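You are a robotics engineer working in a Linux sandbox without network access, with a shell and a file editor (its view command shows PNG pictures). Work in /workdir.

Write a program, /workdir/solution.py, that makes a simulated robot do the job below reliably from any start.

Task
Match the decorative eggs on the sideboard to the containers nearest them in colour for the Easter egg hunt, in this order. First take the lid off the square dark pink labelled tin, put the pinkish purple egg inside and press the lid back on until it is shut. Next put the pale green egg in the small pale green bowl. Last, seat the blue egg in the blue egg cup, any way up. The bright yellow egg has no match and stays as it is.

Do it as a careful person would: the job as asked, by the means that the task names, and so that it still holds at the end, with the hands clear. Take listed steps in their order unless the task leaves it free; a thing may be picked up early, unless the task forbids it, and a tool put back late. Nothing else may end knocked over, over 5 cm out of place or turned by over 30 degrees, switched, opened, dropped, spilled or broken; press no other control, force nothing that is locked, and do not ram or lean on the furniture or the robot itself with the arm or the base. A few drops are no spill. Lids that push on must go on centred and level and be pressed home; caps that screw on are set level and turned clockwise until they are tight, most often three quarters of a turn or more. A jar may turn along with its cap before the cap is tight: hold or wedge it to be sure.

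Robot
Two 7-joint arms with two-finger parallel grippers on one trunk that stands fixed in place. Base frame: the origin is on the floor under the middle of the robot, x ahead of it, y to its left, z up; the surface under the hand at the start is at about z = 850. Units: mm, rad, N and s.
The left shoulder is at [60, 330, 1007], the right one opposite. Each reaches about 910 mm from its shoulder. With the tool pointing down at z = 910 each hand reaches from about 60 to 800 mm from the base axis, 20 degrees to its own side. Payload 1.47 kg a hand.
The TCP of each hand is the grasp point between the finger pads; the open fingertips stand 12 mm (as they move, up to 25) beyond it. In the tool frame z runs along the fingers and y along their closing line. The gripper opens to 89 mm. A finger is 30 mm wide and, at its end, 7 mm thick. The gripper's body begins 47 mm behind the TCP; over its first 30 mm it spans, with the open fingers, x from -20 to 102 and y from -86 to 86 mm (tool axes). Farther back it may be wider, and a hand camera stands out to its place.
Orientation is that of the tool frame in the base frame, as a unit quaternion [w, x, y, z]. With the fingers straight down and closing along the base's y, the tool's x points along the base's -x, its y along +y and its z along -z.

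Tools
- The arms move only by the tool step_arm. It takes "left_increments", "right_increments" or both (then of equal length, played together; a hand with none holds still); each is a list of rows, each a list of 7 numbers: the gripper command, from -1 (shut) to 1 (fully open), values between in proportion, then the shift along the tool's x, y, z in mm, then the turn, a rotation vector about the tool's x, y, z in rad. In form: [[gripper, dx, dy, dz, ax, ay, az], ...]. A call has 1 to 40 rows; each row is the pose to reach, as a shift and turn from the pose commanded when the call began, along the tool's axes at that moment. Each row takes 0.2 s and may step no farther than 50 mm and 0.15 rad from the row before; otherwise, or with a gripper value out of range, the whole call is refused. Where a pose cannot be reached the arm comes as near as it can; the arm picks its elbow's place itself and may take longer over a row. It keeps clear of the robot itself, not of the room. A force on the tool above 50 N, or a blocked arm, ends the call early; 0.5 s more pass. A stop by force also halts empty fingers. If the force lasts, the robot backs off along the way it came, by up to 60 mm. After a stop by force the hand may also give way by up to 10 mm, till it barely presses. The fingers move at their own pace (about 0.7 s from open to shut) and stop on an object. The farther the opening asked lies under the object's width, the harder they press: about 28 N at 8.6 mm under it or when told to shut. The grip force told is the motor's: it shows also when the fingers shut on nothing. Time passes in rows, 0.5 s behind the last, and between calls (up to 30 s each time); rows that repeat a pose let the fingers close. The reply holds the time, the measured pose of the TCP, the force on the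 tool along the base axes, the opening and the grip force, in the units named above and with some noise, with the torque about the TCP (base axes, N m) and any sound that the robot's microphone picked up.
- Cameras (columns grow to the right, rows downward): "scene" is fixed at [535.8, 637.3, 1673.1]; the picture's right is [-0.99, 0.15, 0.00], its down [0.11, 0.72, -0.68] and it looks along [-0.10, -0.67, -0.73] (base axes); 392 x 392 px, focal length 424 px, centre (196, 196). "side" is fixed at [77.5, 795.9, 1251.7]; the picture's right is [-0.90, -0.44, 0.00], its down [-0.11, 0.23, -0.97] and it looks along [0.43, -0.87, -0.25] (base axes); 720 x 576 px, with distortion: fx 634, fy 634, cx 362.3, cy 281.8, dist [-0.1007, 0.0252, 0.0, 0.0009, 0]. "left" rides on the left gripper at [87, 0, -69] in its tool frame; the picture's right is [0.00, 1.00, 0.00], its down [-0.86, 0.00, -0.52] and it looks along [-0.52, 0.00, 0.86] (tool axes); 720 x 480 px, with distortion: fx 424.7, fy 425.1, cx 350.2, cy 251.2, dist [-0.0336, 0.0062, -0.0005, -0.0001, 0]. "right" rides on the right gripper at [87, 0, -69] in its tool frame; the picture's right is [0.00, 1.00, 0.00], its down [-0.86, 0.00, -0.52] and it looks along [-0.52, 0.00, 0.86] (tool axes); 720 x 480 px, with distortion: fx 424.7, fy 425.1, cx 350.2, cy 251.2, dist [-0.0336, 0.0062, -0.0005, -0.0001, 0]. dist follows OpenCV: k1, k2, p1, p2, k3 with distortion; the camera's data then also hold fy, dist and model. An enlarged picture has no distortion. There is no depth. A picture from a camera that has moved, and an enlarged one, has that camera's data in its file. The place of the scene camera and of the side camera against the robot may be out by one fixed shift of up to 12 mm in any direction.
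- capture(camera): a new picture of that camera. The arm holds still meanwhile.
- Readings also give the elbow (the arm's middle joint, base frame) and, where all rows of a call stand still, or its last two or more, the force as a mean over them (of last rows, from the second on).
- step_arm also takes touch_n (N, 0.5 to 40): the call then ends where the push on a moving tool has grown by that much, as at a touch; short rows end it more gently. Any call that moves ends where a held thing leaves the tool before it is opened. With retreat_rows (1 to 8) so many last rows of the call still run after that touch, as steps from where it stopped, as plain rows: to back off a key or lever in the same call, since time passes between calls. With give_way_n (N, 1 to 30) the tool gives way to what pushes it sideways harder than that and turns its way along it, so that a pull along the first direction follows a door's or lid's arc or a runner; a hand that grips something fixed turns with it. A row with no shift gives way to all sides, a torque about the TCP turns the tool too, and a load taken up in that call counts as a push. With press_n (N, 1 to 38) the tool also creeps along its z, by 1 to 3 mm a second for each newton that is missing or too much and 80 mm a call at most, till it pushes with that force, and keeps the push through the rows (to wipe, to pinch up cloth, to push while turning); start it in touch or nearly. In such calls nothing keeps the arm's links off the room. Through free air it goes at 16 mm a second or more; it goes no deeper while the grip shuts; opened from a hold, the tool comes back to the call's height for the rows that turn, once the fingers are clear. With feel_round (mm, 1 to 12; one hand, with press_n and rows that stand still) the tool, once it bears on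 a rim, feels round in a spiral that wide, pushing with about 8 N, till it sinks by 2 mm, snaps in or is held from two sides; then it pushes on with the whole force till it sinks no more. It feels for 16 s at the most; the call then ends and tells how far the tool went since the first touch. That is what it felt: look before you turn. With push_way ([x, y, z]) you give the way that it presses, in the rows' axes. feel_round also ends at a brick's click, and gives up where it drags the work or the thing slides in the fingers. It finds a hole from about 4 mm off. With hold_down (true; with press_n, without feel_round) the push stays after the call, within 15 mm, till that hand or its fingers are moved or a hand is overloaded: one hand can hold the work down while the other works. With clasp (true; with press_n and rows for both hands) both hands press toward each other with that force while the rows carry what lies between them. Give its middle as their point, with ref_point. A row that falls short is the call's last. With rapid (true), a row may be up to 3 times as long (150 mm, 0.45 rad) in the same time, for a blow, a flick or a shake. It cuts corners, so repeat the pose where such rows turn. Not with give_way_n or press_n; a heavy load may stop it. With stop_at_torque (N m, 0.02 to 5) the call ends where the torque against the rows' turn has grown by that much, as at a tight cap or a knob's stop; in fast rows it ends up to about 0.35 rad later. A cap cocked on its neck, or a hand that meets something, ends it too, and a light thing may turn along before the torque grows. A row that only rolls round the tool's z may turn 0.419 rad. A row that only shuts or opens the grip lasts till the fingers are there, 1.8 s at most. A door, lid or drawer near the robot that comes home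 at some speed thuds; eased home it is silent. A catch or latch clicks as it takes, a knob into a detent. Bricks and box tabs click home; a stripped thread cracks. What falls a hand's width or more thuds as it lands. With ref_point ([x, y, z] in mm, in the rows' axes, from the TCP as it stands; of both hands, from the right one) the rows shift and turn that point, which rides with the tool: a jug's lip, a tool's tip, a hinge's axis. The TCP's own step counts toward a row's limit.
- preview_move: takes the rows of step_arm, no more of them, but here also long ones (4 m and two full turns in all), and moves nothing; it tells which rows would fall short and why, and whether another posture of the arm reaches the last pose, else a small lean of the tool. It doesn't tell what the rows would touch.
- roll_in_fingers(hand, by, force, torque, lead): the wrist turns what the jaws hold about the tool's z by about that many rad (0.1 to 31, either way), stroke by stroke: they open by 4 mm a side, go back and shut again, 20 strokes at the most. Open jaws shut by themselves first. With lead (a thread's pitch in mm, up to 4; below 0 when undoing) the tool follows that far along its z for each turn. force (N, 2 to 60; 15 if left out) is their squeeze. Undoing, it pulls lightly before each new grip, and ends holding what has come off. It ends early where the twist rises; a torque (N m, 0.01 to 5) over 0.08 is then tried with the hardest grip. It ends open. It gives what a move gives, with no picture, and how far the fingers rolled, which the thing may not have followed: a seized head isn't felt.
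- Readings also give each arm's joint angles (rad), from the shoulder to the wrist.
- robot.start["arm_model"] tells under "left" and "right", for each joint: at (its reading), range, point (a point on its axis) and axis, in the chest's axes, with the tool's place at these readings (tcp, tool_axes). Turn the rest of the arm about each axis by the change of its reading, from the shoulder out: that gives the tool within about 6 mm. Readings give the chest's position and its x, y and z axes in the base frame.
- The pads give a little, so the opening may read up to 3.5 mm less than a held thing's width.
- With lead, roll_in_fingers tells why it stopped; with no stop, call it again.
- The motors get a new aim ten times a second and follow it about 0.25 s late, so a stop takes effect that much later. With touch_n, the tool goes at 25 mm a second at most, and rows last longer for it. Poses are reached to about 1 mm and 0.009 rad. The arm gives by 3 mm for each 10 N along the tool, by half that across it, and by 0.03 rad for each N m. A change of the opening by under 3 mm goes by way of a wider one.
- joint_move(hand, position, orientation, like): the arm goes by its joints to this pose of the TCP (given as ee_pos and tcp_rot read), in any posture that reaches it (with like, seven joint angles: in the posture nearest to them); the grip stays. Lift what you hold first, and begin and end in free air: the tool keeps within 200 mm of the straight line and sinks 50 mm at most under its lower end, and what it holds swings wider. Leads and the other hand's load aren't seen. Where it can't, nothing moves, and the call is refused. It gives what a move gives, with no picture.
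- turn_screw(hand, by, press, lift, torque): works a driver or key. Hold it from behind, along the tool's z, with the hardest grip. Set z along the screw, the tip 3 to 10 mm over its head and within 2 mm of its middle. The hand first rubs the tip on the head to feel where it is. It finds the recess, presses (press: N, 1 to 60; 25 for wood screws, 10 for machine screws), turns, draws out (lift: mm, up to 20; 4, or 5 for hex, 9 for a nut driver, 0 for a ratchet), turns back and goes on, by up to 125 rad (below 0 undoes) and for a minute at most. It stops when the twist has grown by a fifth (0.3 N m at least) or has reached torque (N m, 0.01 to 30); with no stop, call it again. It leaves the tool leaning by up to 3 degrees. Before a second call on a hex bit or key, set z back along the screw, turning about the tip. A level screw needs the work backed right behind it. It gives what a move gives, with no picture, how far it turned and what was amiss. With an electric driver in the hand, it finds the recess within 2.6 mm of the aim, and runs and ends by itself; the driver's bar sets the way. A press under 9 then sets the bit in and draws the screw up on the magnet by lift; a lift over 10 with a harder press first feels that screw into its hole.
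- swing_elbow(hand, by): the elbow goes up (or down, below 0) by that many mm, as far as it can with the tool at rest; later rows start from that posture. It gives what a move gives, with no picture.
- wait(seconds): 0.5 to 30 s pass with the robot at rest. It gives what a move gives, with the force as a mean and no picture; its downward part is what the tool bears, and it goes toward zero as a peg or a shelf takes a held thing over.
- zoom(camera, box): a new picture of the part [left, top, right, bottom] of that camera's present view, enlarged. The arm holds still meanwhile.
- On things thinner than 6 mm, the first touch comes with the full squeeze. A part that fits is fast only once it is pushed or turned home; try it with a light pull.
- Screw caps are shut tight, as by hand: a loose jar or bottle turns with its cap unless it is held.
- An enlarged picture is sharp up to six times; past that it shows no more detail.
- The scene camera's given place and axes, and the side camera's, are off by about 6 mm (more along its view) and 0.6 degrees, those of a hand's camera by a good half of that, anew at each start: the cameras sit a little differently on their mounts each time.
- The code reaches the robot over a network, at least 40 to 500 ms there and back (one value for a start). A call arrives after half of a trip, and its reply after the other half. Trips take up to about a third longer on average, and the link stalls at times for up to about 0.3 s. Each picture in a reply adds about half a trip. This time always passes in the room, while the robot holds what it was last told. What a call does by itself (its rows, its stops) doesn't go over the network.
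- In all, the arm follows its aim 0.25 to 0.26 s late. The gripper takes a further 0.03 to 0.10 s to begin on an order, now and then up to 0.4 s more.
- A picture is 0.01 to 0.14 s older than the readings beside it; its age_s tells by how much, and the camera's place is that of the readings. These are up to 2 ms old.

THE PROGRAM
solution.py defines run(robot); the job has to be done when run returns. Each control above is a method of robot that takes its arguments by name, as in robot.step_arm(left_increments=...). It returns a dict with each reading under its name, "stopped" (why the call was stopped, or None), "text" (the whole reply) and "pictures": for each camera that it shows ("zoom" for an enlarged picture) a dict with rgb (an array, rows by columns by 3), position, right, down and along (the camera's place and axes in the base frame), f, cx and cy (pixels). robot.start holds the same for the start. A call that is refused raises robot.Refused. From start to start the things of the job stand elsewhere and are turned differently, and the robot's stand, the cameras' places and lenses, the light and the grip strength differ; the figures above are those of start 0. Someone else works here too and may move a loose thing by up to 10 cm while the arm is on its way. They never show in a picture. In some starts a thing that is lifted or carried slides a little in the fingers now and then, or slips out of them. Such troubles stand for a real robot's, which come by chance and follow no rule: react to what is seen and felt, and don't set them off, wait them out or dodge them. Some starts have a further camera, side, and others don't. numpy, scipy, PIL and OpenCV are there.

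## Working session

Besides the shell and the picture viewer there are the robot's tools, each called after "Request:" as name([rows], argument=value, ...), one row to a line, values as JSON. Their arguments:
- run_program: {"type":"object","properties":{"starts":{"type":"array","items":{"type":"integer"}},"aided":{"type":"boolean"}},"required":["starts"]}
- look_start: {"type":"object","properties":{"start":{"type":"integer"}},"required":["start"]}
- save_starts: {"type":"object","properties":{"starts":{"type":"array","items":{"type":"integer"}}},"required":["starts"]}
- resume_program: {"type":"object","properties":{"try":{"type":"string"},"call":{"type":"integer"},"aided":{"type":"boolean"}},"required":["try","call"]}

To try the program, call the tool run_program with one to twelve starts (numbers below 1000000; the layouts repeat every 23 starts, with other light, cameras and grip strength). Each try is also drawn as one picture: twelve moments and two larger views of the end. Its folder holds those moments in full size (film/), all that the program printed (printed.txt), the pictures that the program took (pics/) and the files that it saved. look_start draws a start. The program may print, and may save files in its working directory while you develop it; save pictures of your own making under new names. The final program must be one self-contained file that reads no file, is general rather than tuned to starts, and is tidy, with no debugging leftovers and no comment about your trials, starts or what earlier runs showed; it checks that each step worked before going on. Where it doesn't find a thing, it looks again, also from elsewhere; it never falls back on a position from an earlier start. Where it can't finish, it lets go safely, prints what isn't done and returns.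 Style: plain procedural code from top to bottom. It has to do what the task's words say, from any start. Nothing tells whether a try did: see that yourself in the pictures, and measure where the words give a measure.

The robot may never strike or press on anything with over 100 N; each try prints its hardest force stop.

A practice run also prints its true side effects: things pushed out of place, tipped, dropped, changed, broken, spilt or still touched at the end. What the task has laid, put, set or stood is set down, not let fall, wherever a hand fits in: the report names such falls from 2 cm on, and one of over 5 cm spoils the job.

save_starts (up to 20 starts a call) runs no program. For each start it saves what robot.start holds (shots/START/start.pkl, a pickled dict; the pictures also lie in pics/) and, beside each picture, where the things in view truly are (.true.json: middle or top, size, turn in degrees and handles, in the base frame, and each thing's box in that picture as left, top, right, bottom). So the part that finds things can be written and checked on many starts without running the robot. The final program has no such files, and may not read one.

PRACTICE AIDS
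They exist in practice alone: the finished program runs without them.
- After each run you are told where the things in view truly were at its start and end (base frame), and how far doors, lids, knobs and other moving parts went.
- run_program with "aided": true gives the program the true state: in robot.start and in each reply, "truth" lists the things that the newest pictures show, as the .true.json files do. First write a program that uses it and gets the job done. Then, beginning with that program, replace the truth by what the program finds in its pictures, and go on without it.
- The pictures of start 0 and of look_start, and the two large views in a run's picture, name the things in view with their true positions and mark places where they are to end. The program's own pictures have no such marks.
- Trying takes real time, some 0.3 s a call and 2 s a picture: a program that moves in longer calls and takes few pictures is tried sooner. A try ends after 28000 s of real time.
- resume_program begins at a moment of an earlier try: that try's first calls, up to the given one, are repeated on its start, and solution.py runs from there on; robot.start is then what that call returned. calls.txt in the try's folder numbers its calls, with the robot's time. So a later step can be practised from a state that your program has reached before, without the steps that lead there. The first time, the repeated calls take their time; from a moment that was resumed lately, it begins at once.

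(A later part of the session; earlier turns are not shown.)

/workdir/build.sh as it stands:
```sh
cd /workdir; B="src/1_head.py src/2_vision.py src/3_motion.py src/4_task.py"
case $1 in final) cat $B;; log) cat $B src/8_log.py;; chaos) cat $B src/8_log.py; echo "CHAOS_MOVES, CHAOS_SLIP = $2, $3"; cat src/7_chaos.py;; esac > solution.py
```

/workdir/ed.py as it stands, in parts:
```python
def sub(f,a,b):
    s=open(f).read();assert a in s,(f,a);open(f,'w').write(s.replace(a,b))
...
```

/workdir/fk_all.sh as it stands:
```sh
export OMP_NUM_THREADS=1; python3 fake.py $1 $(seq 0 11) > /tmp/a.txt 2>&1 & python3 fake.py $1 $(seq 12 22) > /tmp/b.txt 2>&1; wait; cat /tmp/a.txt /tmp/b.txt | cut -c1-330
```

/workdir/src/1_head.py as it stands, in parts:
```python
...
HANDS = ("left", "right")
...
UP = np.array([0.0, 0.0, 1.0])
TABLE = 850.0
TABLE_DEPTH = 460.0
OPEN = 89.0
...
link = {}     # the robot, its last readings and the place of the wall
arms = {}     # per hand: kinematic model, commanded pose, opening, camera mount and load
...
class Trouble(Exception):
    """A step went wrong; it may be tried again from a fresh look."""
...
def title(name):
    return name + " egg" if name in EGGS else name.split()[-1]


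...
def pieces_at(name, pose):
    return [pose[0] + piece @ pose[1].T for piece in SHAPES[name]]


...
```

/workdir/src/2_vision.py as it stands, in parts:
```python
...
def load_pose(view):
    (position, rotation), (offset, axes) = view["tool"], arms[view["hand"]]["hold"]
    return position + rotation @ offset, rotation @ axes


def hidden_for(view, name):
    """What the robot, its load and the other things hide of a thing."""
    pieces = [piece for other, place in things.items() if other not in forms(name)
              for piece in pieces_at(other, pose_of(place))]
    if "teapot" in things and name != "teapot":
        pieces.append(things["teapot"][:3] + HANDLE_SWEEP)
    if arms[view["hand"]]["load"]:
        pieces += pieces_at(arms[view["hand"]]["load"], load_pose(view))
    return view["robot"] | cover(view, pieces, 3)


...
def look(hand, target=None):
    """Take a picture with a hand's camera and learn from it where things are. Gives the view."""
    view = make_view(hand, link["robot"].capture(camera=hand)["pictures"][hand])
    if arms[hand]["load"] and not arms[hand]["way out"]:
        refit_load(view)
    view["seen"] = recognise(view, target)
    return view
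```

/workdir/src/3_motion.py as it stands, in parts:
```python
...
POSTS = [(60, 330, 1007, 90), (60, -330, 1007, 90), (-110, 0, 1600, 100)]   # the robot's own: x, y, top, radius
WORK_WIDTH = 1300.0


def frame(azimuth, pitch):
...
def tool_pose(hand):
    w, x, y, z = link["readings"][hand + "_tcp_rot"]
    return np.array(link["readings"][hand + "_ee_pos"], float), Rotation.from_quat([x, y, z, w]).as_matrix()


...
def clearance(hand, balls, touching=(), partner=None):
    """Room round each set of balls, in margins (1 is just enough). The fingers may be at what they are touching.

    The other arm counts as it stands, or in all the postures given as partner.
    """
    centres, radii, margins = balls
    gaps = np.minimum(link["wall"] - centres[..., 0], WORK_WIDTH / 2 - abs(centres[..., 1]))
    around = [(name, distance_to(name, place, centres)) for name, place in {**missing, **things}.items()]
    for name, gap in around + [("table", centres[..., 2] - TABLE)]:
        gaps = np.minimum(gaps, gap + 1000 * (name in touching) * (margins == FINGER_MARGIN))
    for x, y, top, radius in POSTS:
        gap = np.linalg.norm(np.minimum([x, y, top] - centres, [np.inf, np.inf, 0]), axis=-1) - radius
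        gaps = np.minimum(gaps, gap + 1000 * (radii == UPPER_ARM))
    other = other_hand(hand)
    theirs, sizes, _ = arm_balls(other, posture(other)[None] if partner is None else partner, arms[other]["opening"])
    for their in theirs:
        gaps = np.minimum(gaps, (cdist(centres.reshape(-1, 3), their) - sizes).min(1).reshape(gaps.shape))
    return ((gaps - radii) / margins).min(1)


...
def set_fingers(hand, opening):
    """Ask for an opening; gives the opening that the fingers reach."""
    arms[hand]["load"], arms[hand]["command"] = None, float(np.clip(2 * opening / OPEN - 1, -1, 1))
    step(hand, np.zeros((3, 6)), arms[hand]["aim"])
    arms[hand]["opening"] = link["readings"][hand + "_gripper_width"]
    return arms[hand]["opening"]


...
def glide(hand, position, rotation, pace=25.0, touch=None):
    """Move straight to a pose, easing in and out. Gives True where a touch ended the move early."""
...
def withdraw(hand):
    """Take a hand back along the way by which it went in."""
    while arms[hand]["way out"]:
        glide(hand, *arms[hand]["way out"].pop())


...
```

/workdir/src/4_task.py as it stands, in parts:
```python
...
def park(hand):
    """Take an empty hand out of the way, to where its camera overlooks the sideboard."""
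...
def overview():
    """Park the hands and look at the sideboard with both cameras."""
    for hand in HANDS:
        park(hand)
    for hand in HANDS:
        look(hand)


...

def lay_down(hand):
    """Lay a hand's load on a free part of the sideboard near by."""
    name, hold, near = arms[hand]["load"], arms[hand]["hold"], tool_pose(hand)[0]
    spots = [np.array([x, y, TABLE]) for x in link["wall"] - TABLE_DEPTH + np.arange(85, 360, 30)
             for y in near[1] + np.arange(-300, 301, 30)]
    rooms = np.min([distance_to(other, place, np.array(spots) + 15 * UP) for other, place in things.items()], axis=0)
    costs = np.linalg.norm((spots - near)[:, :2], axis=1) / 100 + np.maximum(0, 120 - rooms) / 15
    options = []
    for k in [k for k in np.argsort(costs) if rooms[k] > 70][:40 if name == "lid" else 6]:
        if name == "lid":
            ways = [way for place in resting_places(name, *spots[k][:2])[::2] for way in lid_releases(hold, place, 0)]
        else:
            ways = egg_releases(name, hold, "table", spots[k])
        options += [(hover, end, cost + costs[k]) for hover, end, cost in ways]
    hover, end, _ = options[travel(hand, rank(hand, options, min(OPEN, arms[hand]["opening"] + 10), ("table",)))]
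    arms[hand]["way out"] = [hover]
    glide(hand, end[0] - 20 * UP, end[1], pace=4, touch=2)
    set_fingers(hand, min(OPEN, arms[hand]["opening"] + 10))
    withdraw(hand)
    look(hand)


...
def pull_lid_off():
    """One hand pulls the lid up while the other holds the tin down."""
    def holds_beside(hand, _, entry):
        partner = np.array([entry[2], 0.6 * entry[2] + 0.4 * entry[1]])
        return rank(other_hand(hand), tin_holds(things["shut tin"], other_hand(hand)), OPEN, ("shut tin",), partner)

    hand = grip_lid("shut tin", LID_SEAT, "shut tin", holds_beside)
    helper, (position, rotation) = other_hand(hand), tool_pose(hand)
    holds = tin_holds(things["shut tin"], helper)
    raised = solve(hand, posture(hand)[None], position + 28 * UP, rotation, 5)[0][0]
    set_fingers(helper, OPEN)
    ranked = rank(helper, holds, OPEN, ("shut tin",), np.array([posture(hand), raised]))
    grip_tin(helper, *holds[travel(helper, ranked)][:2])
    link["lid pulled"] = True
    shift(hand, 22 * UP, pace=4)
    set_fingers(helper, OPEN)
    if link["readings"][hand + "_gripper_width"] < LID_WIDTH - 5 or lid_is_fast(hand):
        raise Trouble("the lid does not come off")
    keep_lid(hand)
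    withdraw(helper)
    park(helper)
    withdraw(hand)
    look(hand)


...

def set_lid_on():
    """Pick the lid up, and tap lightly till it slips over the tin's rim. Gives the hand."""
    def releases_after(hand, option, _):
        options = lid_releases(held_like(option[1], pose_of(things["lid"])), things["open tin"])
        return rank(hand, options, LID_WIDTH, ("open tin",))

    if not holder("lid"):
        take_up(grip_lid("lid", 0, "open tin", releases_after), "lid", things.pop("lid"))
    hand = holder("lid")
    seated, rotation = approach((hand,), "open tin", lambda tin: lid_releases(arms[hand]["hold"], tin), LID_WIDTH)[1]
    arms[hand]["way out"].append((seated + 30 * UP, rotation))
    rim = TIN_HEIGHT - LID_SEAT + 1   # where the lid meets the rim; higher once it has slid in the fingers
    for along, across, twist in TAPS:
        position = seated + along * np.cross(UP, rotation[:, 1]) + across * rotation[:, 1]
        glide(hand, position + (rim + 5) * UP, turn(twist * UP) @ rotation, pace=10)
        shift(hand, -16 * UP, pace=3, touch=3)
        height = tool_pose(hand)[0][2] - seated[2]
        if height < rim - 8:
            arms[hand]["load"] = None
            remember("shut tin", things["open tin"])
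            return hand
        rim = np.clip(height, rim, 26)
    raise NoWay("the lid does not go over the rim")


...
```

View /workdir/view_030.png

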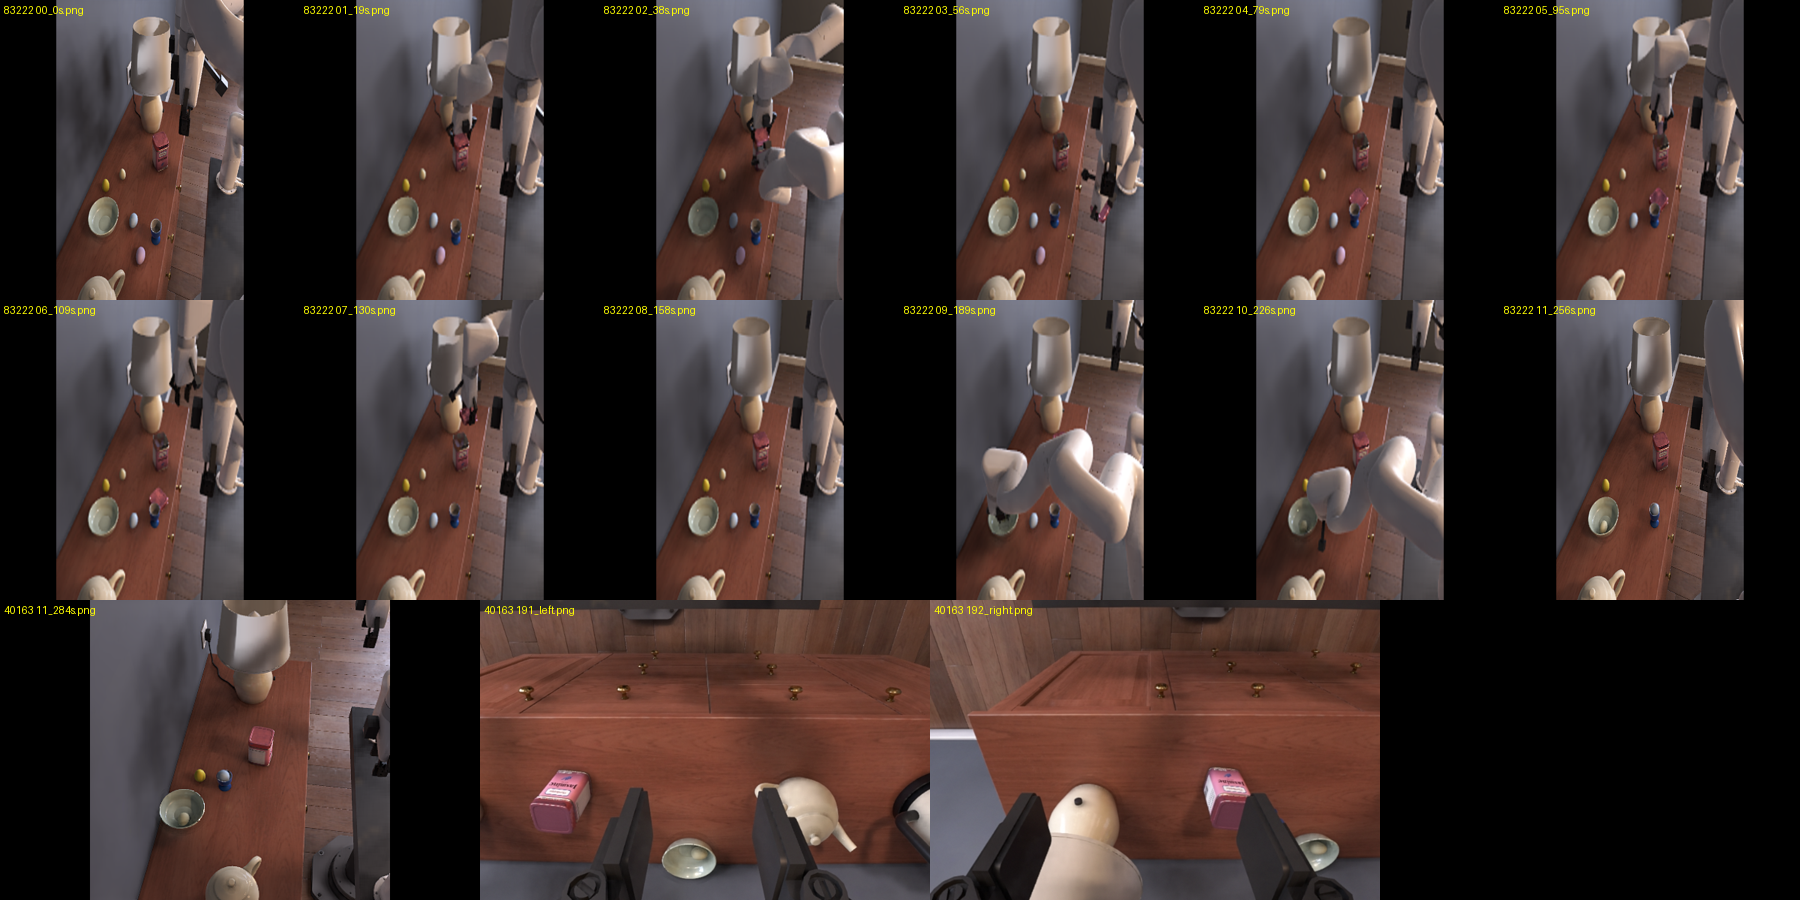

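```bash
cd /workdir && cat ed.py && rm -rf src_027 && cp -r src src_027 && timeout 570 bash fk_all.sh 0 > /tmp/fk_before.txt; cut -c1-150 /tmp/fk_before.txt | head -3; grep -n "load_pose" -r src *.py | grep -v "^solution\|^final_" | cut -c1-140
```

```text
def sub(f,a,b):
    s=open(f).read();assert a in s,(f,a);open(f,'w').write(s.replace(a,b))
def between(f,a,b,new):
    s=open(f).read();i=s.index(a);j=s.index(b,i+1) if b else len(s);open(f,'w').write(s[:i]+new+s[j:])
H,V,M,T='src/1_head.py','src/2_vision.py','src/3_motion.py','src/4_task.py'
0 34s 96 40 sh:r-80/90 laid l pi:l-90/90 op:l-125/90 li:r150/90 op:r100/90 gr:l-60/65 bo:l-45/75 bl:l-90/115 cu:l-90/25
1 31s 101 45 sh:r-89/90 laid l pi:l-90/90 op:l-134/90 li:r150/90 op:r-179/90 gr:l-45/75 bo:l-15/75 bl:l-90/115 cu:l-90/25
2 31s 113 48 sh:r-68/100 laid l pi:r-90/90 op:r-113/90 li:r120/90 op:r22/90 ROOM sh:r112/90 gr:l170/115 bo:l-120/75 bl:l-90/105 cu:l-135/25
src/2_vision.py:260:def load_pose(view):
src/2_vision.py:272:        pieces += pieces_at(arms[view["hand"]]["load"], load_pose(view))
src/2_vision.py:362:    pose, hidden = load_pose(view), view["robot"] * (name == "lid")
t_load.py:6:    draw(im,v,pieces_at(n,load_pose(v)));s0=edge_support(v,n,load_pose(v),hid)[0];h0=arms[h]['hold']
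t_load.py:7:    refit_load(v);draw(im,v,pieces_at(n,load_pose(v)),(0,0,255));print(a,n,s0,edge_support(v,n,load_pose(v),hid)[0],arms[h]['hol
t_shape2.py:12:            pose=load_pose(v);cases.append([run,i,'held',v,v['robot'],c,pose,np.kron(np.eye(2),v['tool'][1].T)[[0,1]]*[[3],[1
x1.py:5:    pose, hidden = load_pose(view), view["robot"] * (name == "lid")
x4.py:6:    if n: arms[h]['hold']=l['hold'];draw(im,v,pieces_at(n,load_pose(v)),(0,0,255))
x6.py:8:        enter(s,l);view=make_view(h,l['pic']);pose,hidden=load_pose(view),view['robot']*0
x7.py:6:        l=L[j];enter(s,l);h=l['hand'];n=arms[h]['load'];view=make_view(h,l['pic']);im=bgr(view);pose,hidden=load_pose(view),view['ro
```

```bash
cd /workdir && python - <<'E'
from ed import *
sub(V,'''def load_pose(view):
    (position, rotation), (offset, axes) = view["tool"], arms[view["hand"]]["hold"]
    return position + rotation @ offset, rotation @ axes
''','''def load_pose(view, hand):
    position, rotation = view["tool"] if hand == view["hand"] else tool_pose(hand)
    offset, axes = arms[hand]["hold"]
    return position + rotation @ offset, rotation @ axes
''')
sub(V,'''    if arms[view["hand"]]["load"]:
        pieces += pieces_at(arms[view["hand"]]["load"], load_pose(view))
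''','''    for hand in HANDS:
        if arms[hand]["load"]:
            pieces += pieces_at(arms[hand]["load"], load_pose(view, hand))
''')
sub(V,'"""What the robot, its load and the other things hide of a thing."""','"""What the robot, its loads and the other things hide of a thing."""')
sub(V,'pose, hidden = load_pose(view), view["robot"] * (name == "lid")','pose, hidden = load_pose(view, hand), view["robot"] * (name == "lid")')
sub(M,'''WORK_WIDTH = 1300.0
''','''WORK_WIDTH = 1300.0
SURVEYED, END_HEIGHT = 1080.0, 280.0   # beyond the width that is surveyed, the sideboard counts as full up to here
''')
sub(M,'''    gaps = np.minimum(link["wall"] - centres[..., 0], WORK_WIDTH / 2 - abs(centres[..., 1]))
''','''    ahead, aside, above = link["wall"] - centres[..., 0], abs(centres[..., 1]), centres[..., 2] - TABLE
    ends = np.linalg.norm(np.maximum([ahead - TABLE_DEPTH, SURVEYED / 2 - aside, above - END_HEIGHT], 0), axis=0)
    gaps = np.min([ahead, WORK_WIDTH / 2 - aside, ends], axis=0)
''')
sub(M,'around + [("table", centres[..., 2] - TABLE)]','around + [("table", above)]')
import re
for f in (M,T):
    s=open(f).read()
    if 'def lay_down' in s:
        sub(f,'''    """Lay a hand's load on a free part of the sideboard near by."""
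''','''    """Lay a hand's load on a part of the sideboard near by that a fresh look shows to be free."""
    overview()
''')
        sub(f,'''    glide(hand, end[0] - 20 * UP, end[1], pace=4, touch=2)
    set_fingers(hand, min(OPEN, arms[hand]["opening"] + 10))
''','''    if glide(hand, end[0] - 20 * UP, end[1], pace=4, touch=2) and tool_pose(hand)[0][2] > end[0][2] + 15:
        raise Trouble(f"the {title(name)} came down on something")
    set_fingers(hand, min(OPEN, arms[hand]["opening"] + 10))
''')
sub(T,'''    park(helper)
    withdraw(hand)
    look(hand)
''','''    park(helper)
    withdraw(hand)
''')
E
grep -h " lay_down " runs/02[56]_*/log.txt | grep touch | sed 's/.* e \(\[[^]]*\]\).*/\1/' | tr -d '[]' | awk '{print $3-20}' | sort -n | tr '\n' ' '; echo
timeout 570 bash fk_all.sh 0 > /tmp/fk_after.txt; diff <(cut -d' ' -f1,5- /tmp/fk_before.txt) <(cut -d' ' -f1,5- /tmp/fk_after.txt) | cut -c1-190; wc -l /tmp/fk_after.txt; awk 'length>120' src/[1-4]*.py
```

```text
-0.4 -0.3 -0.2 -0.1 -0.1 0 0.2 0.3 0.4 0.5 0.5 0.5 0.6 0.6 0.6 0.7 0.8 1 1.2 1.2 1.3 3.1 4.7 5.2 10.3 
15c15
< 14 sh:r-5/100 laid l pi:r-90/90 op:r-50/90 li:r-60/70 op:r-95/70 gr:l-45/75 bo:l-30/75 bl:l-90/115 cu:l-150/25
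---
> 14 sh:r-5/100 laid l pi:r-90/90 op:r-140/90 li:r90/100 op:r85/100 gr:l-45/75 bo:l-30/75 bl:l-90/115 cu:l-135/25
17,18c17,18
< 16 sh:r7/90 laid l pi:r-90/90 op:r-128/90 li:r120/90 op:r7/90 gr:l-120/75 bo:l-90/75 bl:l-90/125 cu:l-150/35
< 17 sh:r-127/90 laid l pi:r90/70 op:r98/90 li:r-180/90 op:r143/90 gr:l-105/75 bo:l-75/65 bl:l-90/115 cu:l-150/25
---
> 16 sh:r7/90 laid l pi:r-90/90 op:r-128/90 li:r120/90 op:r7/90 gr:l-105/75 bo:l-90/75 bl:l-90/125 cu:l-150/35
> 17 sh:r-127/90 laid l pi:r90/70 op:r98/90 li:r-180/90 op:r143/90 gr:l-105/75 bo:l-75/65 bl:l-90/115 cu:l-135/25
21,22c21,22
< 20 sh:r-152/90 laid l pi:l-90/90 op:l163/90 li:r60/90 op:r118/90 gr:l-120/75 bo:l-105/75 bl:l-90/115 cu:l-150/25
< 21 sh:r-82/90 laid l pi:l-90/90 op:l-127/90 li:r30/90 op:r98/90 gr:l180/75 bo:l-75/75 bl:l-90/125 cu:l-30/35
---
> 20 sh:r-152/90 laid l pi:r-90/90 op:r-107/90 li:r-30/90 op:r28/90 gr:l-120/75 bo:l-105/75 bl:l-90/115 cu:l-150/25
> 21 sh:r-82/90 laid l pi:l-90/90 op:l-127/90 li:r120/90 op:r98/90 gr:l180/75 bo:l-75/75 bl:l-90/125 cu:l-30/35
23 /tmp/fk_after.txt
```

```bash
cd /workdir && sed -i 's/tool_pose(hand)\[0\]\[2\] > end\[0\]\[2\] + 15:/tool_pose(hand)[0][2] > end[0][2] + 20:/' src/3_motion.py src/4_task.py && grep -n "end\[0\]\[2\] + 20" src/*.py && bash build.sh log && python -c "import solution"
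```

```text
src/4_task.py:250:    if glide(hand, end[0] - 20 * UP, end[1], pace=4, touch=2) and tool_pose(hand)[0][2] > end[0][2] + 20:
```

Request:
run_program(starts=[316,313,83222,614220,335954,762282,936028,431836,997601,357964,184235,170905], aided=false)

```text
start 316: the program ran to its end; ended at 287 s after 151 calls; force stops 0; side effects: none; picture: runs/031_start316/film.png
truly, at the start (base frame, mm): tea tin middle [324.0, -200.0, 906.0], turned -125.0 degrees; decorative egg middle [343.0, 200.0, 868.0], turned -180.0 degrees; decorative egg middle [576.0, -78.0, 872.0], turned -112.0 degrees; small bowl middle [630.0, 123.0, 873.0], turned -80.0 degrees; decorative egg middle [413.0, 100.0, 868.0], turned -180.0 degrees; egg cup middle [272.0, 12.0, 881.0], turned -94.0 degrees; lid middle [324.0, -200.0, 957.0], turned -125.0 degrees
truly, at the end (base frame, mm): tea tin middle [323.0, -200.0, 906.0], turned -125.0 degrees; decorative egg middle [332.0, -192.0, 872.0], turned -171.0 degrees; decorative egg middle [624.0, 151.0, 875.0], turned -142.0 degrees; small bowl middle [630.0, 123.0, 873.0], turned -80.0 degrees; decorative egg middle [271.0, 12.0, 905.0], turned 107.0 degrees; egg cup middle [272.0, 12.0, 881.0], turned -94.0 degrees; lid middle [323.0, -200.0, 957.0], turned -125.0 degrees; teapot lid middle [436.0, 397.0, 979.0], turned -120.0 degrees; table lamp switch middle [394.0, -420.0, 942.0], slid to -0.0 (shut 0.0, open 2.0)
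truly, parts that move: table lamp switch slides from 0 (shut) to 2 (open) mm: -0 at the start, -0 to -0 on the way, -0 at the end; top right sideboard drawer slides from 0 (shut) to 338 (open) mm: 0 at the start, 0 to 0 on the way, 0 at the end; top left sideboard drawer slides from 0 (shut) to 338 (open) mm: 0 at the start, 0 to 0 on the way, 0 at the end; middle right sideboard drawer slides from 0 (shut) to 338 (open) mm: 0 at the start, 0 to 0 on the way, 0 at the end
[285] cpu 43 calls 151 taps 9

start 313: the program ran to its end; ended at 320 s after 177 calls; force stops 0; side effects: none; picture: runs/031_start313/film.png
truly, at the start (base frame, mm): tea tin middle [474.0, -214.0, 906.0], turned -5.0 degrees; decorative egg middle [443.0, 150.0, 868.0], turned 180.0 degrees; decorative egg middle [620.0, -133.0, 872.0], turned 85.0 degrees; small bowl middle [643.0, 87.0, 873.0], turned 121.0 degrees; decorative egg middle [513.0, 50.0, 868.0], turned 180.0 degrees; egg cup middle [386.0, -45.0, 881.0], turned -115.0 degrees; lid middle [474.0, -214.0, 957.0], turned -5.0 degrees; teapot lid middle [536.0, 347.0, 979.0], turned -120.0 degrees; table lamp switch middle [494.0, -470.0, 942.0], slid to -0.0 (shut 0.0, open 2.0); teapot middle [538.0, 350.0, 909.0], turned -120.0 degrees
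truly, at the end (base frame, mm): tea tin middle [475.0, -214.0, 906.0], turned -5.0 degrees; decorative egg middle [463.0, -212.0, 872.0], turned -138.0 degrees; decorative egg middle [624.0, 67.0, 874.0], turned -18.0 degrees; small bowl middle [643.0, 87.0, 873.0], turned 121.0 degrees; decorative egg middle [385.0, -46.0, 906.0], turned 120.0 degrees; egg cup middle [386.0, -45.0, 881.0], turned -115.0 degrees; lid middle [475.0, -214.0, 957.0], turned 86.0 degrees; teapot lid middle [536.0, 347.0, 979.0], turned -120.0 degrees
truly, parts that move: table lamp switch slides from 0 (shut) to 2 (open) mm: -0 at the start, -0 to -0 on the way, -0 at the end; top right sideboard drawer slides from 0 (shut) to 338 (open) mm: 0 at the start, 0 to 0 on the way, 0 at the end; top left sideboard drawer slides from 0 (shut) to 338 (open) mm: 0 at the start, 0 to 0 on the way, 0 at the end
[319] cpu 45 calls 177 taps 20

start 83222: the program ran to its end; ended at 258 s after 143 calls; force stops 0; side effects: none; picture: runs/031_start83222/film.png
truly, at the start (base frame, mm): tea tin middle [461.0, -202.0, 906.0], turned -143.0 degrees; decorative egg middle [443.0, 200.0, 868.0], turned 180.0 degrees; decorative egg middle [640.0, -67.0, 872.0], turned -36.0 degrees; small bowl middle [646.0, 139.0, 873.0], turned 49.0 degrees; decorative egg middle [513.0, 100.0, 868.0], turned 180.0 degrees; egg cup middle [397.0, 118.0, 881.0], turned 30.0 degrees; lid middle [461.0, -202.0, 957.0], turned -143.0 degrees; table lamp switch middle [494.0, -420.0, 942.0], slid to -0.0 (shut 0.0, open 2.0)
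truly, at the end (base frame, mm): tea tin middle [460.0, -202.0, 906.0], turned -142.0 degrees; decorative egg middle [460.0, -198.0, 872.0], turned 175.0 degrees; decorative egg middle [624.0, 154.0, 874.0], turned 46.0 degrees; small bowl middle [646.0, 139.0, 873.0], turned 49.0 degrees; decorative egg middle [396.0, 119.0, 906.0], turned 5.0 degrees; egg cup middle [397.0, 118.0, 881.0], turned 30.0 degrees; lid middle [460.0, -202.0, 957.0], turned 128.0 degrees
truly, parts that move: table lamp switch slides from 0 (shut) to 2 (open) mm: -0 at the start, -0 to -0 on the way, -0 at the end; top right sideboard drawer slides from 0 (shut) to 338 (open) mm: 0 at the start, 0 to 0 on the way, 0 at the end; top left sideboard drawer slides from 0 (shut) to 338 (open) mm: 0 at the start, 0 to 0 on the way, 0 at the end
[257] cpu 44 calls 143 taps 3

start 614220: the program ran to its end; ended at 280 s after 152 calls; force stops 0; side effects: none; picture: runs/031_start614220/film.png
truly, at the start (base frame, mm): tea tin middle [513.0, -62.0, 906.0], turned -98.0 degrees; decorative egg middle [443.0, 250.0, 868.0], turned 180.0 degrees; decorative egg middle [619.0, -167.0, 872.0], turned 17.0 degrees; small bowl middle [729.0, 201.0, 873.0], turned -105.0 degrees; decorative egg middle [513.0, 150.0, 868.0], turned 180.0 degrees; egg cup middle [617.0, 76.0, 881.0], turned 173.0 degrees; lid middle [513.0, -62.0, 957.0], turned -98.0 degrees; teapot lid middle [536.0, 447.0, 979.0], turned -120.0 degrees; teapot middle [538.0, 450.0, 909.0], turned -120.0 degrees
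truly, at the end (base frame, mm): tea tin middle [515.0, -62.0, 906.0], turned -97.0 degrees; decorative egg middle [510.0, -54.0, 872.0], turned -152.0 degrees; decorative egg middle [723.0, 202.0, 878.0], turned 50.0 degrees; small bowl middle [729.0, 201.0, 873.0], turned -105.0 degrees; decorative egg middle [618.0, 75.0, 905.0], turned -147.0 degrees; egg cup middle [617.0, 76.0, 881.0], turned 173.0 degrees; table lamp switch middle [494.0, -370.0, 942.0], slid to -0.0 (shut 0.0, open 2.0)
truly, parts that move: table lamp switch slides from 0 (shut) to 2 (open) mm: -0 at the start, -0 to -0 on the way, -0 at the end; top right sideboard drawer slides from 0 (shut) to 338 (open) mm: 0 at the start, 0 to 0 on the way, 0 at the end; top left sideboard drawer slides from 0 (shut) to 338 (open) mm: 0 at the start, 0 to 0 on the way, 0 at the end
[128] slid lid hold [ 2.5  0.  22.7] d [0.5 0.  4.4] [-0.  -1.1 -0. ]
[280] cpu 41 calls 152 taps 1

start 335954: the program ran to its end; ended at 242 s after 134 calls; force stops 0; side effects: none; picture: runs/031_start335954/film.png
truly, at the start (base frame, mm): tea tin middle [406.0, -268.0, 906.0], turned 7.0 degrees; decorative egg middle [393.0, 150.0, 868.0], turned 180.0 degrees; decorative egg middle [571.0, -66.0, 872.0], turned -172.0 degrees; small bowl middle [646.0, 82.0, 873.0], turned -87.0 degrees; decorative egg middle [463.0, 50.0, 868.0], turned 180.0 degrees; egg cup middle [352.0, 60.0, 881.0], turned -30.0 degrees; lid middle [406.0, -268.0, 957.0], turned 7.0 degrees; teapot lid middle [486.0, 347.0, 979.0], turned -120.0 degrees; teapot middle [488.0, 350.0, 909.0], turned -120.0 degrees; table lamp switch middle [444.0, -470.0, 942.0], slid to -0.0 (shut 0.0, open 2.0)
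truly, at the end (base frame, mm): tea tin middle [407.0, -267.0, 906.0], turned 7.0 degrees; decorative egg middle [401.0, -254.0, 872.0], turned 122.0 degrees; decorative egg middle [653.0, 108.0, 875.0], turned 176.0 degrees; small bowl middle [646.0, 82.0, 873.0], turned -87.0 degrees; decorative egg middle [351.0, 60.0, 906.0], turned 120.0 degrees; egg cup middle [352.0, 60.0, 881.0], turned -30.0 degrees; lid middle [407.0, -267.0, 957.0], turned -83.0 degrees; teapot lid middle [486.0, 347.0, 979.0], turned -120.0 degrees
truly, parts that move: table lamp switch slides from 0 (shut) to 2 (open) mm: -0 at the start, -0 to -0 on the way, -0 at the end; top right sideboard drawer slides from 0 (shut) to 338 (open) mm: 0 at the start, 0 to 0 on the way, 0 at the end; top left sideboard drawer slides from 0 (shut) to 338 (open) mm: 0 at the start, 0 to 0 on the way, 0 at the end
[241] cpu 43 calls 134 taps 1

start 762282: the program ran to its end; ended at 293 s after 134 calls; force stops 0; side effects: none; picture: runs/031_start762282/film.png
truly, at the start (base frame, mm): tea tin middle [406.0, -268.0, 906.0], turned 7.0 degrees; decorative egg middle [393.0, 150.0, 868.0], turned 180.0 degrees; decorative egg middle [571.0, -66.0, 872.0], turned -172.0 degrees; small bowl middle [646.0, 82.0, 873.0], turned -87.0 degrees; decorative egg middle [463.0, 50.0, 868.0], turned 180.0 degrees; egg cup middle [352.0, 60.0, 881.0], turned -30.0 degrees; lid middle [406.0, -268.0, 957.0], turned 7.0 degrees; teapot lid middle [486.0, 347.0, 979.0], turned -120.0 degrees; teapot middle [488.0, 350.0, 909.0], turned -120.0 degrees; table lamp switch middle [444.0, -470.0, 942.0], slid to -0.0 (shut 0.0, open 2.0)
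truly, at the end (base frame, mm): tea tin middle [407.0, -268.0, 906.0], turned 7.0 degrees; decorative egg middle [422.0, -270.0, 872.0], turned 147.0 degrees; decorative egg middle [640.0, 108.0, 874.0], turned -172.0 degrees; small bowl middle [646.0, 82.0, 873.0], turned -87.0 degrees; decorative egg middle [351.0, 59.0, 906.0], turned 131.0 degrees; egg cup middle [352.0, 60.0, 881.0], turned -30.0 degrees; lid middle [407.0, -268.0, 957.0], turned -83.0 degrees; teapot lid middle [486.0, 347.0, 979.0], turned -120.0 degrees
truly, parts that move: table lamp switch slides from 0 (shut) to 2 (open) mm: -0 at the start, -0 to -0 on the way, -0 at the end; top right sideboard drawer slides from 0 (shut) to 338 (open) mm: 0 at the start, 0 to 0 on the way, 0 at the end; top left sideboard drawer slides from 0 (shut) to 338 (open) mm: 0 at the start, 0 to 0 on the way, 0 at the end
[291] cpu 44 calls 134 taps 1

start 936028: the program ran to its end; ended at 270 s after 147 calls; force stops 0; side effects: none; picture: runs/031_start936028/film.png
truly, at the start (base frame, mm): tea tin middle [372.0, -190.0, 906.0], turned 28.0 degrees; decorative egg middle [393.0, 200.0, 868.0], turned 180.0 degrees; decorative egg middle [582.0, -16.0, 872.0], turned 107.0 degrees; small bowl middle [610.0, 157.0, 873.0], turned -98.0 degrees; decorative egg middle [463.0, 100.0, 868.0], turned 180.0 degrees; egg cup middle [327.0, 86.0, 881.0], turned -27.0 degrees; lid middle [372.0, -190.0, 957.0], turned 28.0 degrees
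truly, at the end (base frame, mm): tea tin middle [371.0, -190.0, 906.0], turned 29.0 degrees; decorative egg middle [386.0, -188.0, 873.0], turned 167.0 degrees; decorative egg middle [614.0, 161.0, 878.0], turned 119.0 degrees; small bowl middle [610.0, 157.0, 873.0], turned -98.0 degrees; decorative egg middle [327.0, 85.0, 906.0], turned 122.0 degrees; egg cup middle [327.0, 86.0, 881.0], turned -27.0 degrees; lid middle [371.0, -190.0, 957.0], turned 29.0 degrees; teapot lid middle [486.0, 397.0, 979.0], turned -120.0 degrees; table lamp switch middle [444.0, -420.0, 942.0], slid to -0.0 (shut 0.0, open 2.0)
truly, parts that move: table lamp switch slides from 0 (shut) to 2 (open) mm: -0 at the start, -0 to -0 on the way, -0 at the end; top right sideboard drawer slides from 0 (shut) to 338 (open) mm: 0 at the start, 0 to 0 on the way, 0 at the end; top left sideboard drawer slides from 0 (shut) to 338 (open) mm: 0 at the start, 0 to 0 on the way, 0 at the end
[270] cpu 47 calls 147 taps 2

start 431836: the program ran to its end; ended at 263 s after 151 calls; force stops 0; side effects: none; picture: runs/031_start431836/film.png
truly, at the start (base frame, mm): tea tin middle [479.0, -124.0, 906.0], turned -163.0 degrees; decorative egg middle [443.0, 250.0, 868.0], turned 180.0 degrees; decorative egg middle [629.0, -172.0, 872.0], turned -145.0 degrees; small bowl middle [691.0, 191.0, 873.0], turned -59.0 degrees; decorative egg middle [513.0, 150.0, 868.0], turned 180.0 degrees; egg cup middle [608.0, 2.0, 881.0], turned 81.0 degrees; lid middle [479.0, -124.0, 957.0], turned -163.0 degrees; table lamp switch middle [494.0, -370.0, 942.0], slid to -0.0 (shut 0.0, open 2.0); table lamp middle [578.0, -370.0, 1060.0], turned -90.0 degrees
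truly, at the end (base frame, mm): tea tin middle [483.0, -126.0, 906.0], turned -163.0 degrees; decorative egg middle [492.0, -125.0, 872.0], turned 141.0 degrees; decorative egg middle [714.0, 179.0, 873.0], turned -126.0 degrees; small bowl middle [691.0, 191.0, 873.0], turned -59.0 degrees; decorative egg middle [609.0, 1.0, 905.0], turned 175.0 degrees; egg cup middle [608.0, 2.0, 881.0], turned 81.0 degrees; lid middle [483.0, -126.0, 957.0], turned 107.0 degrees; table lamp switch middle [494.0, -370.0, 942.0], slid to -0.0 (shut 0.0, open 2.0)
truly, parts that move: table lamp switch slides from 0 (shut) to 2 (open) mm: -0 at the start, -0 to -0 on the way, -0 at the end; top right sideboard drawer slides from 0 (shut) to 338 (open) mm: 0 at the start, 0 to 0 on the way, 0 at the end; top left sideboard drawer slides from 0 (shut) to 338 (open) mm: 0 at the start, 0 to 0 on the way, 0 at the end
[262] cpu 45 calls 151 taps 1

start 997601: the program ran to its end; ended at 328 s after 145 calls; force stops 0; side effects: none; picture: runs/031_start997601/film.png
truly, at the start (base frame, mm): tea tin middle [477.0, -136.0, 906.0], turned 66.0 degrees; decorative egg middle [443.0, 200.0, 868.0], turned -180.0 degrees; decorative egg middle [600.0, -182.0, 872.0], turned 108.0 degrees; small bowl middle [684.0, 158.0, 873.0], turned -88.0 degrees; decorative egg middle [513.0, 100.0, 868.0], turned -180.0 degrees; egg cup middle [539.0, -25.0, 881.0], turned -9.0 degrees; lid middle [477.0, -136.0, 957.0], turned 66.0 degrees; teapot lid middle [536.0, 397.0, 979.0], turned -120.0 degrees; teapot middle [538.0, 400.0, 909.0], turned -120.0 degrees
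truly, at the end (base frame, mm): tea tin middle [480.0, -134.0, 906.0], turned 67.0 degrees; decorative egg middle [488.0, -123.0, 872.0], turned -176.0 degrees; decorative egg middle [660.0, 155.0, 873.0], turned -90.0 degrees; small bowl middle [685.0, 158.0, 873.0], turned -88.0 degrees; decorative egg middle [539.0, -25.0, 905.0], turned 75.0 degrees; egg cup middle [539.0, -25.0, 881.0], turned -9.0 degrees; lid middle [480.0, -134.0, 957.0], turned 66.0 degrees
truly, parts that move: table lamp switch slides from 0 (shut) to 2 (open) mm: -0 at the start, -0 to -0 on the way, -0 at the end; top right sideboard drawer slides from 0 (shut) to 338 (open) mm: 0 at the start, 0 to 0 on the way, 0 at the end; top left sideboard drawer slides from 0 (shut) to 338 (open) mm: 0 at the start, 0 to 0 on the way, 0 at the end
strayed 0.22
[326] cpu 40 calls 145 taps 1

start 357964: the program ran to its end; ended at 284 s after 144 calls; force stops 0; side effects: none; picture: runs/031_start357964/film.png
truly, at the start (base frame, mm): tea tin middle [365.0, -206.0, 906.0], turned 111.0 degrees; decorative egg middle [393.0, 150.0, 868.0], turned 180.0 degrees; decorative egg middle [574.0, -71.0, 872.0], turned -161.0 degrees; small bowl middle [586.0, 66.0, 873.0], turned 179.0 degrees; decorative egg middle [463.0, 50.0, 868.0], turned 180.0 degrees; egg cup middle [341.0, -95.0, 881.0], turned -120.0 degrees; lid middle [365.0, -206.0, 957.0], turned 111.0 degrees; teapot lid middle [486.0, 347.0, 979.0], turned -120.0 degrees; teapot middle [488.0, 350.0, 909.0], turned -120.0 degrees; table lamp switch middle [444.0, -470.0, 942.0], slid to -0.0 (shut 0.0, open 2.0)
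truly, at the end (base frame, mm): tea tin middle [365.0, -205.0, 906.0], turned 111.0 degrees; decorative egg middle [372.0, -202.0, 872.0], turned 159.0 degrees; decorative egg middle [601.0, 42.0, 874.0], turned -127.0 degrees; small bowl middle [586.0, 66.0, 873.0], turned 179.0 degrees; decorative egg middle [340.0, -97.0, 906.0], turned 133.0 degrees; egg cup middle [341.0, -95.0, 881.0], turned -120.0 degrees; lid middle [365.0, -205.0, 957.0], turned 21.0 degrees; teapot lid middle [486.0, 347.0, 979.0], turned -120.0 degrees
truly, parts that move: table lamp switch slides from 0 (shut) to 2 (open) mm: -0 at the start, -0 to -0 on the way, -0 at the end; top right sideboard drawer slides from 0 (shut) to 338 (open) mm: 0 at the start, 0 to 0 on the way, 0 at the end; top left sideboard drawer slides from 0 (shut) to 338 (open) mm: 0 at the start, 0 to 0 on the way, 0 at the end
[158] slid lid hold [ 1.6  0.  24.4] d [-0.1  0.   6.6] [ 0.  0. -0.]
[282] cpu 45 calls 144 taps 1

start 184235: the program ran to its end; ended at 294 s after 153 calls; force stops 0; side effects: none; picture: runs/031_start184235/film.png
truly, at the start (base frame, mm): tea tin middle [513.0, -62.0, 906.0], turned -98.0 degrees; decorative egg middle [443.0, 250.0, 868.0], turned 180.0 degrees; decorative egg middle [619.0, -167.0, 872.0], turned 17.0 degrees; small bowl middle [729.0, 201.0, 873.0], turned -105.0 degrees; decorative egg middle [513.0, 150.0, 868.0], turned 180.0 degrees; egg cup middle [617.0, 76.0, 881.0], turned 173.0 degrees; lid middle [513.0, -62.0, 957.0], turned -98.0 degrees; table lamp switch middle [494.0, -370.0, 942.0], slid to -0.0 (shut 0.0, open 2.0); table lamp middle [578.0, -370.0, 1060.0], turned -90.0 degrees; teapot lid middle [536.0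, 447.0, 979.0], turned -120.0 degrees
truly, at the end (base frame, mm): tea tin middle [513.0, -60.0, 906.0], turned -98.0 degrees; decorative egg middle [513.0, -53.0, 872.0], turned -147.0 degrees; decorative egg middle [728.0, 207.0, 878.0], turned 46.0 degrees; small bowl middle [729.0, 201.0, 873.0], turned -105.0 degrees; decorative egg middle [617.0, 75.0, 904.0], turned -135.0 degrees; egg cup middle [617.0, 76.0, 881.0], turned 174.0 degrees; table lamp switch middle [494.0, -370.0, 942.0], slid to -0.0 (shut 0.0, open 2.0)
truly, parts that move: table lamp switch slides from 0 (shut) to 2 (open) mm: -0 at the start, -0 to -0 on the way, -0 at the end; top right sideboard drawer slides from 0 (shut) to 338 (open) mm: 0 at the start, 0 to 0 on the way, 0 at the end; top left sideboard drawer slides from 0 (shut) to 338 (open) mm: 0 at the start, 0 to 0 on the way, 0 at the end
[292] cpu 39 calls 153 taps 1

start 170905: the program ran to its end; ended at 278 s after 144 calls; force stops 0; side effects: none; picture: runs/031_start170905/film.png
truly, at the start (base frame, mm): tea tin middle [365.0, -206.0, 906.0], turned 111.0 degrees; decorative egg middle [393.0, 150.0, 868.0], turned 180.0 degrees; decorative egg middle [574.0, -71.0, 872.0], turned -161.0 degrees; small bowl middle [586.0, 66.0, 873.0], turned 179.0 degrees; decorative egg middle [463.0, 50.0, 868.0], turned 180.0 degrees; egg cup middle [341.0, -95.0, 881.0], turned -120.0 degrees; lid middle [365.0, -206.0, 957.0], turned 111.0 degrees; teapot lid middle [486.0, 347.0, 979.0], turned -120.0 degrees; table lamp switch middle [444.0, -470.0, 942.0], slid to -0.0 (shut 0.0, open 2.0); teapot middle [488.0, 350.0, 909.0], turned -120.0 degrees; decorative egg middle [653.0, -40.0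, 875.0], turned 180.0 degrees; table lamp middle [528.0, -470.0, 1060.0], turned -90.0 degrees
truly, at the end (base frame, mm): tea tin middle [364.0, -203.0, 906.0], turned 110.0 degrees; decorative egg middle [365.0, -197.0, 872.0], turned 161.0 degrees; decorative egg middle [583.0, 63.0, 878.0], turned 152.0 degrees; small bowl middle [586.0, 66.0, 873.0], turned 179.0 degrees; decorative egg middle [340.0, -96.0, 906.0], turned 124.0 degrees; egg cup middle [341.0, -95.0, 881.0], turned -120.0 degrees; lid middle [364.0, -203.0, 957.0], turned 110.0 degrees; teapot lid middle [486.0, 347.0, 979.0], turned -120.0 degrees
truly, parts that move: table lamp switch slides from 0 (shut) to 2 (open) mm: -0 at the start, -0 to -0 on the way, -0 at the end; top right sideboard drawer slides from 0 (shut) to 338 (open) mm: 0 at the start, 0 to 0 on the way, 0 at the end; top left sideboard drawer slides from 0 (shut) to 338 (open) mm: 0 at the start, 0 to 0 on the way, 0 at the end
[276] cpu 44 calls 144 taps 5
```

```bash
cd /workdir; sed -n 14,40p runs/030_start83222/calls.txt | awk '{printf "%s:%s:%s ", $1,$2,substr($4,1,4)}'; echo; ls runs/030_start83222/pics/*.png | sed 's/.*\///' | head -12 | tr '\n' ' '; echo; for s in 313 316; do echo == $s; grep -E "LOOK.*(take_up|approach).*hold|set_lid_on" runs/031_start$s/log.txt | grep -A60 -m1 "take_up.*" | grep -E "LOOK|set_lid_on" | awk '/LOOK/{print; next} {n++; if(n%2==0) print}' | sed 's/set_lid_on//; s/ e \[[^]]*\]//; s/w 8[0-9.]*//' | cut -c1-135 | sed -n '3,27p'; done
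```

```text
14:26.5:join 15:27.8:join 16:29.1:join 17:32.1:step 18:33.7:step 19:36.4:step 20:37.8:step 21:39.8:step 22:42.8:step 23:44.4:step 24:45.9:join 25:47.2:join 26:48.6:join 27:50.0:join 28:51.4:join 29:52.6:step 30:54.1:step 31:54.1:capt 32:56.2:join 33:58.3:join 34:62.9:step 35:65.1:step 36:66.7:step 37:66.8:capt 38:70.2:join 39:72.8:join 40:72.9:capt 
000_left.png 000_right.png 000_scene.png 000_side.png 003_left.png 005_right.png 009_right.png 039_right.png 047_right.png 051_left.png 052_right.png 058_right.png 
== 313
 136.1 LOOK 16 r take_up hold [ 5.7  0.  20.4] d [-1.5  0.   0.8] [-0.  0. -0.]
 139.9 LOOK 17 r approach lamp0 open3 hold [ 5.8 -0.  20.4] d [ 0.1 -0.   0. ] [0. 0. 0.]
 146.0 78  r [ 475.8 -209.4  984.2] F [-0.6  0.3  0.9]  stopped in row 6 (right hand): touch; the commanded pose now lies on the row's 
 149.1 80  r [ 475.8 -210.5  983.7] F [ 0.6 -0.5  0.7]  stopped in row 6 (right hand): touch; the commanded pose now lies on the row's 
 152.1 82  r [ 475.6 -208.3  984.1] F [ 0.4 -0.1  0.1]  stopped in row 5 (right hand): touch; the commanded pose now lies on the row's 
 155.2 84  r [ 477.5 -209.3  984.1] F [0. 0. 1.]  stopped in row 6 (right hand): touch; the commanded pose now lies on the row's line, 
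 158.4 86  r [ 474.2 -208.8  984.2] F [-1.6 -0.5  0. ]  stopped in row 6 (right hand): touch; the commanded pose now lies on the row's 
 161.7 88  r [ 476.1 -209.3  984.2] F [ 0.5 -0.2  0.3]  stopped in row 6 (right hand): touch; the commanded pose now lies on the row's 
 164.8 90  r [ 476.1 -209.5  984. ] F [-0.9 -0.4  0.2]  stopped in row 6 (right hand): touch; the commanded pose now lies on the row's 
 167.8 92  r [ 476.6 -210.4  984.2] F [-0.8  0.3  0.3]  stopped in row 6 (right hand): touch; the commanded pose now lies on the row's 
 170.9 94  r [ 474.2 -210.8  984. ] F [0.9 0.2 0.4]  stopped in row 6 (right hand): touch; the commanded pose now lies on the row's lin
 173.9 96  r [ 477.3 -207.3  983.9] F [-0.6 -0.1  1.2]  stopped in row 6 (right hand): touch; the commanded pose now lies on the row's 
 177.0 98  r [ 475.  -208.1  983.9] F [ 0.3  0.5 -1.2]  stopped in row 6 (right hand): touch; the commanded pose now lies on the row's 
 180.1 100  r [ 475.6 -210.4  983.8] F [-0.8  0.1  0.9]  stopped in row 6 (right hand): touch; the commanded pose now lies on the row's
 183.3 102  r [ 475.8 -211.3  983.3] F [ 0.9  0.2 -0.3]  stopped in row 6 (right hand): touch; the commanded pose now lies on the row's
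 186.5 104  r [ 476.4 -207.7  983.9] F [ 0.5 -0.5  0.1]  stopped in row 6 (right hand): touch; the commanded pose now lies on the row's
 189.7 106  r [ 475.9 -207.8  983.4] F [0.2 0.6 0.5]  stopped in row 6 (right hand): touch; the commanded pose now lies on the row's li
 192.8 108  r [ 476.5 -208.9  983.9] F [ 0.4 -0.2  1. ]  stopped in row 6 (right hand): touch; the commanded pose now lies on the row's
 195.9 110  r [ 477.  -209.3  984.2] F [0.3 0.  0.4]  stopped in row 5 (right hand): touch; the commanded pose now lies on the row's li
 199.0 112  r [ 475.  -209.6  983.3] F [ 0.2 -0.3 -0.5]  stopped in row 6 (right hand): touch; the commanded pose now lies on the row's
 202.1 114  r [ 475.3 -208.9  983.9] F [-0.1  0.7  0.3]  stopped in row 6 (right hand): touch; the commanded pose now lies on the row's
 206.0 116  r [ 474.8 -212.5  974.2] F [-0.5  0.  -0.2] 
 247.5 LOOK 22 r take_up yell0 hold [ 0.1 -0.  13. ] d [ 0.2 -0.   0. ] [-0. -0.  0.]
 253.0 LOOK 23 r approach bowl5 yell1 hold [-1.  0. 13.] d [-1.2  0.   0. ] [-0.  0. -0.]
 294.0 LOOK 29 l take_up bowl1 hold [ 0.1 -0.  13.8] d [ 0.2 -0.   0. ] [-0. -0.  0.]
== 316
 133.1 LOOK 16 r take_up blue0 hold [-1.5 -0.  15.4] d [-0.7 -0.   0. ] [ 0.  0. -0.]
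 135.4 LOOK 17 r approach open1 gree0 hold [-1.3 -0.  15.4] d [ 0.3 -0.   0. ] [-0. -0.  0.]
 141.8 77  r [ 320.5 -197.8  978.4] F [ 0.3 -0.1  0.3]  stopped in row 6 (right hand): touch; the commanded pose now lies on the row's 
 145.1 79  r [ 321.2 -198.2  978.4] F [-0.7  0.4  0.6]  stopped in row 6 (right hand): touch; the commanded pose now lies on the row's 
 148.4 81  r [ 320.3 -197.7  978.2] F [ 0.4 -0.4  0.5]  stopped in row 6 (right hand): touch; the commanded pose now lies on the row's 
 151.6 83  r [ 321.8 -195.9  978.2] F [0.8 0.5 0.5]  stopped in row 6 (right hand): touch; the commanded pose now lies on the row's lin
 154.8 85  r [ 319.3 -199.9  978.3] F [ 0.  -0.4  0.6]  stopped in row 5 (right hand): touch; the commanded pose now lies on the row's 
 158.1 87  r [ 320.3 -197.2  978.4] F [ 0.1 -0.2  0.4]  stopped in row 6 (right hand): touch; the commanded pose now lies on the row's 
 161.3 89  r [ 321.  -197.7  978. ] F [0.1 0.3 0.7]  stopped in row 6 (right hand): touch; the commanded pose now lies on the row's lin
 164.6 91  r [ 321.9 -197.5  978.2] F [0.3 0.7 0.7]  stopped in row 6 (right hand): touch; the commanded pose now lies on the row's lin
 168.7 93  r [ 321.4 -199.4  970. ] F [0.2 0.8 0.4] 
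 211.7 LOOK 22 l take_up yell0 hold [ 3.   0.  11.9] d [1.8 0.  0. ] [-0.  0.  0.]
 215.1 LOOK 23 l approach bowl2 yell0 hold [ 3.2  0.  11.9] d [ 0.2 -0.   0. ] [ 0. -0.  0.]
 259.2 LOOK 29 l take_up bowl0 hold [-0.2 -0.  14.1] d [ 0.8 -0.  -0. ] [ 0. -0. -0.]
 264.5 LOOK 30 l approach cup1 hold [-0.3 -0.  14.1] d [-0.1 -0.  -0. ] [-0. -0.  0.]
```

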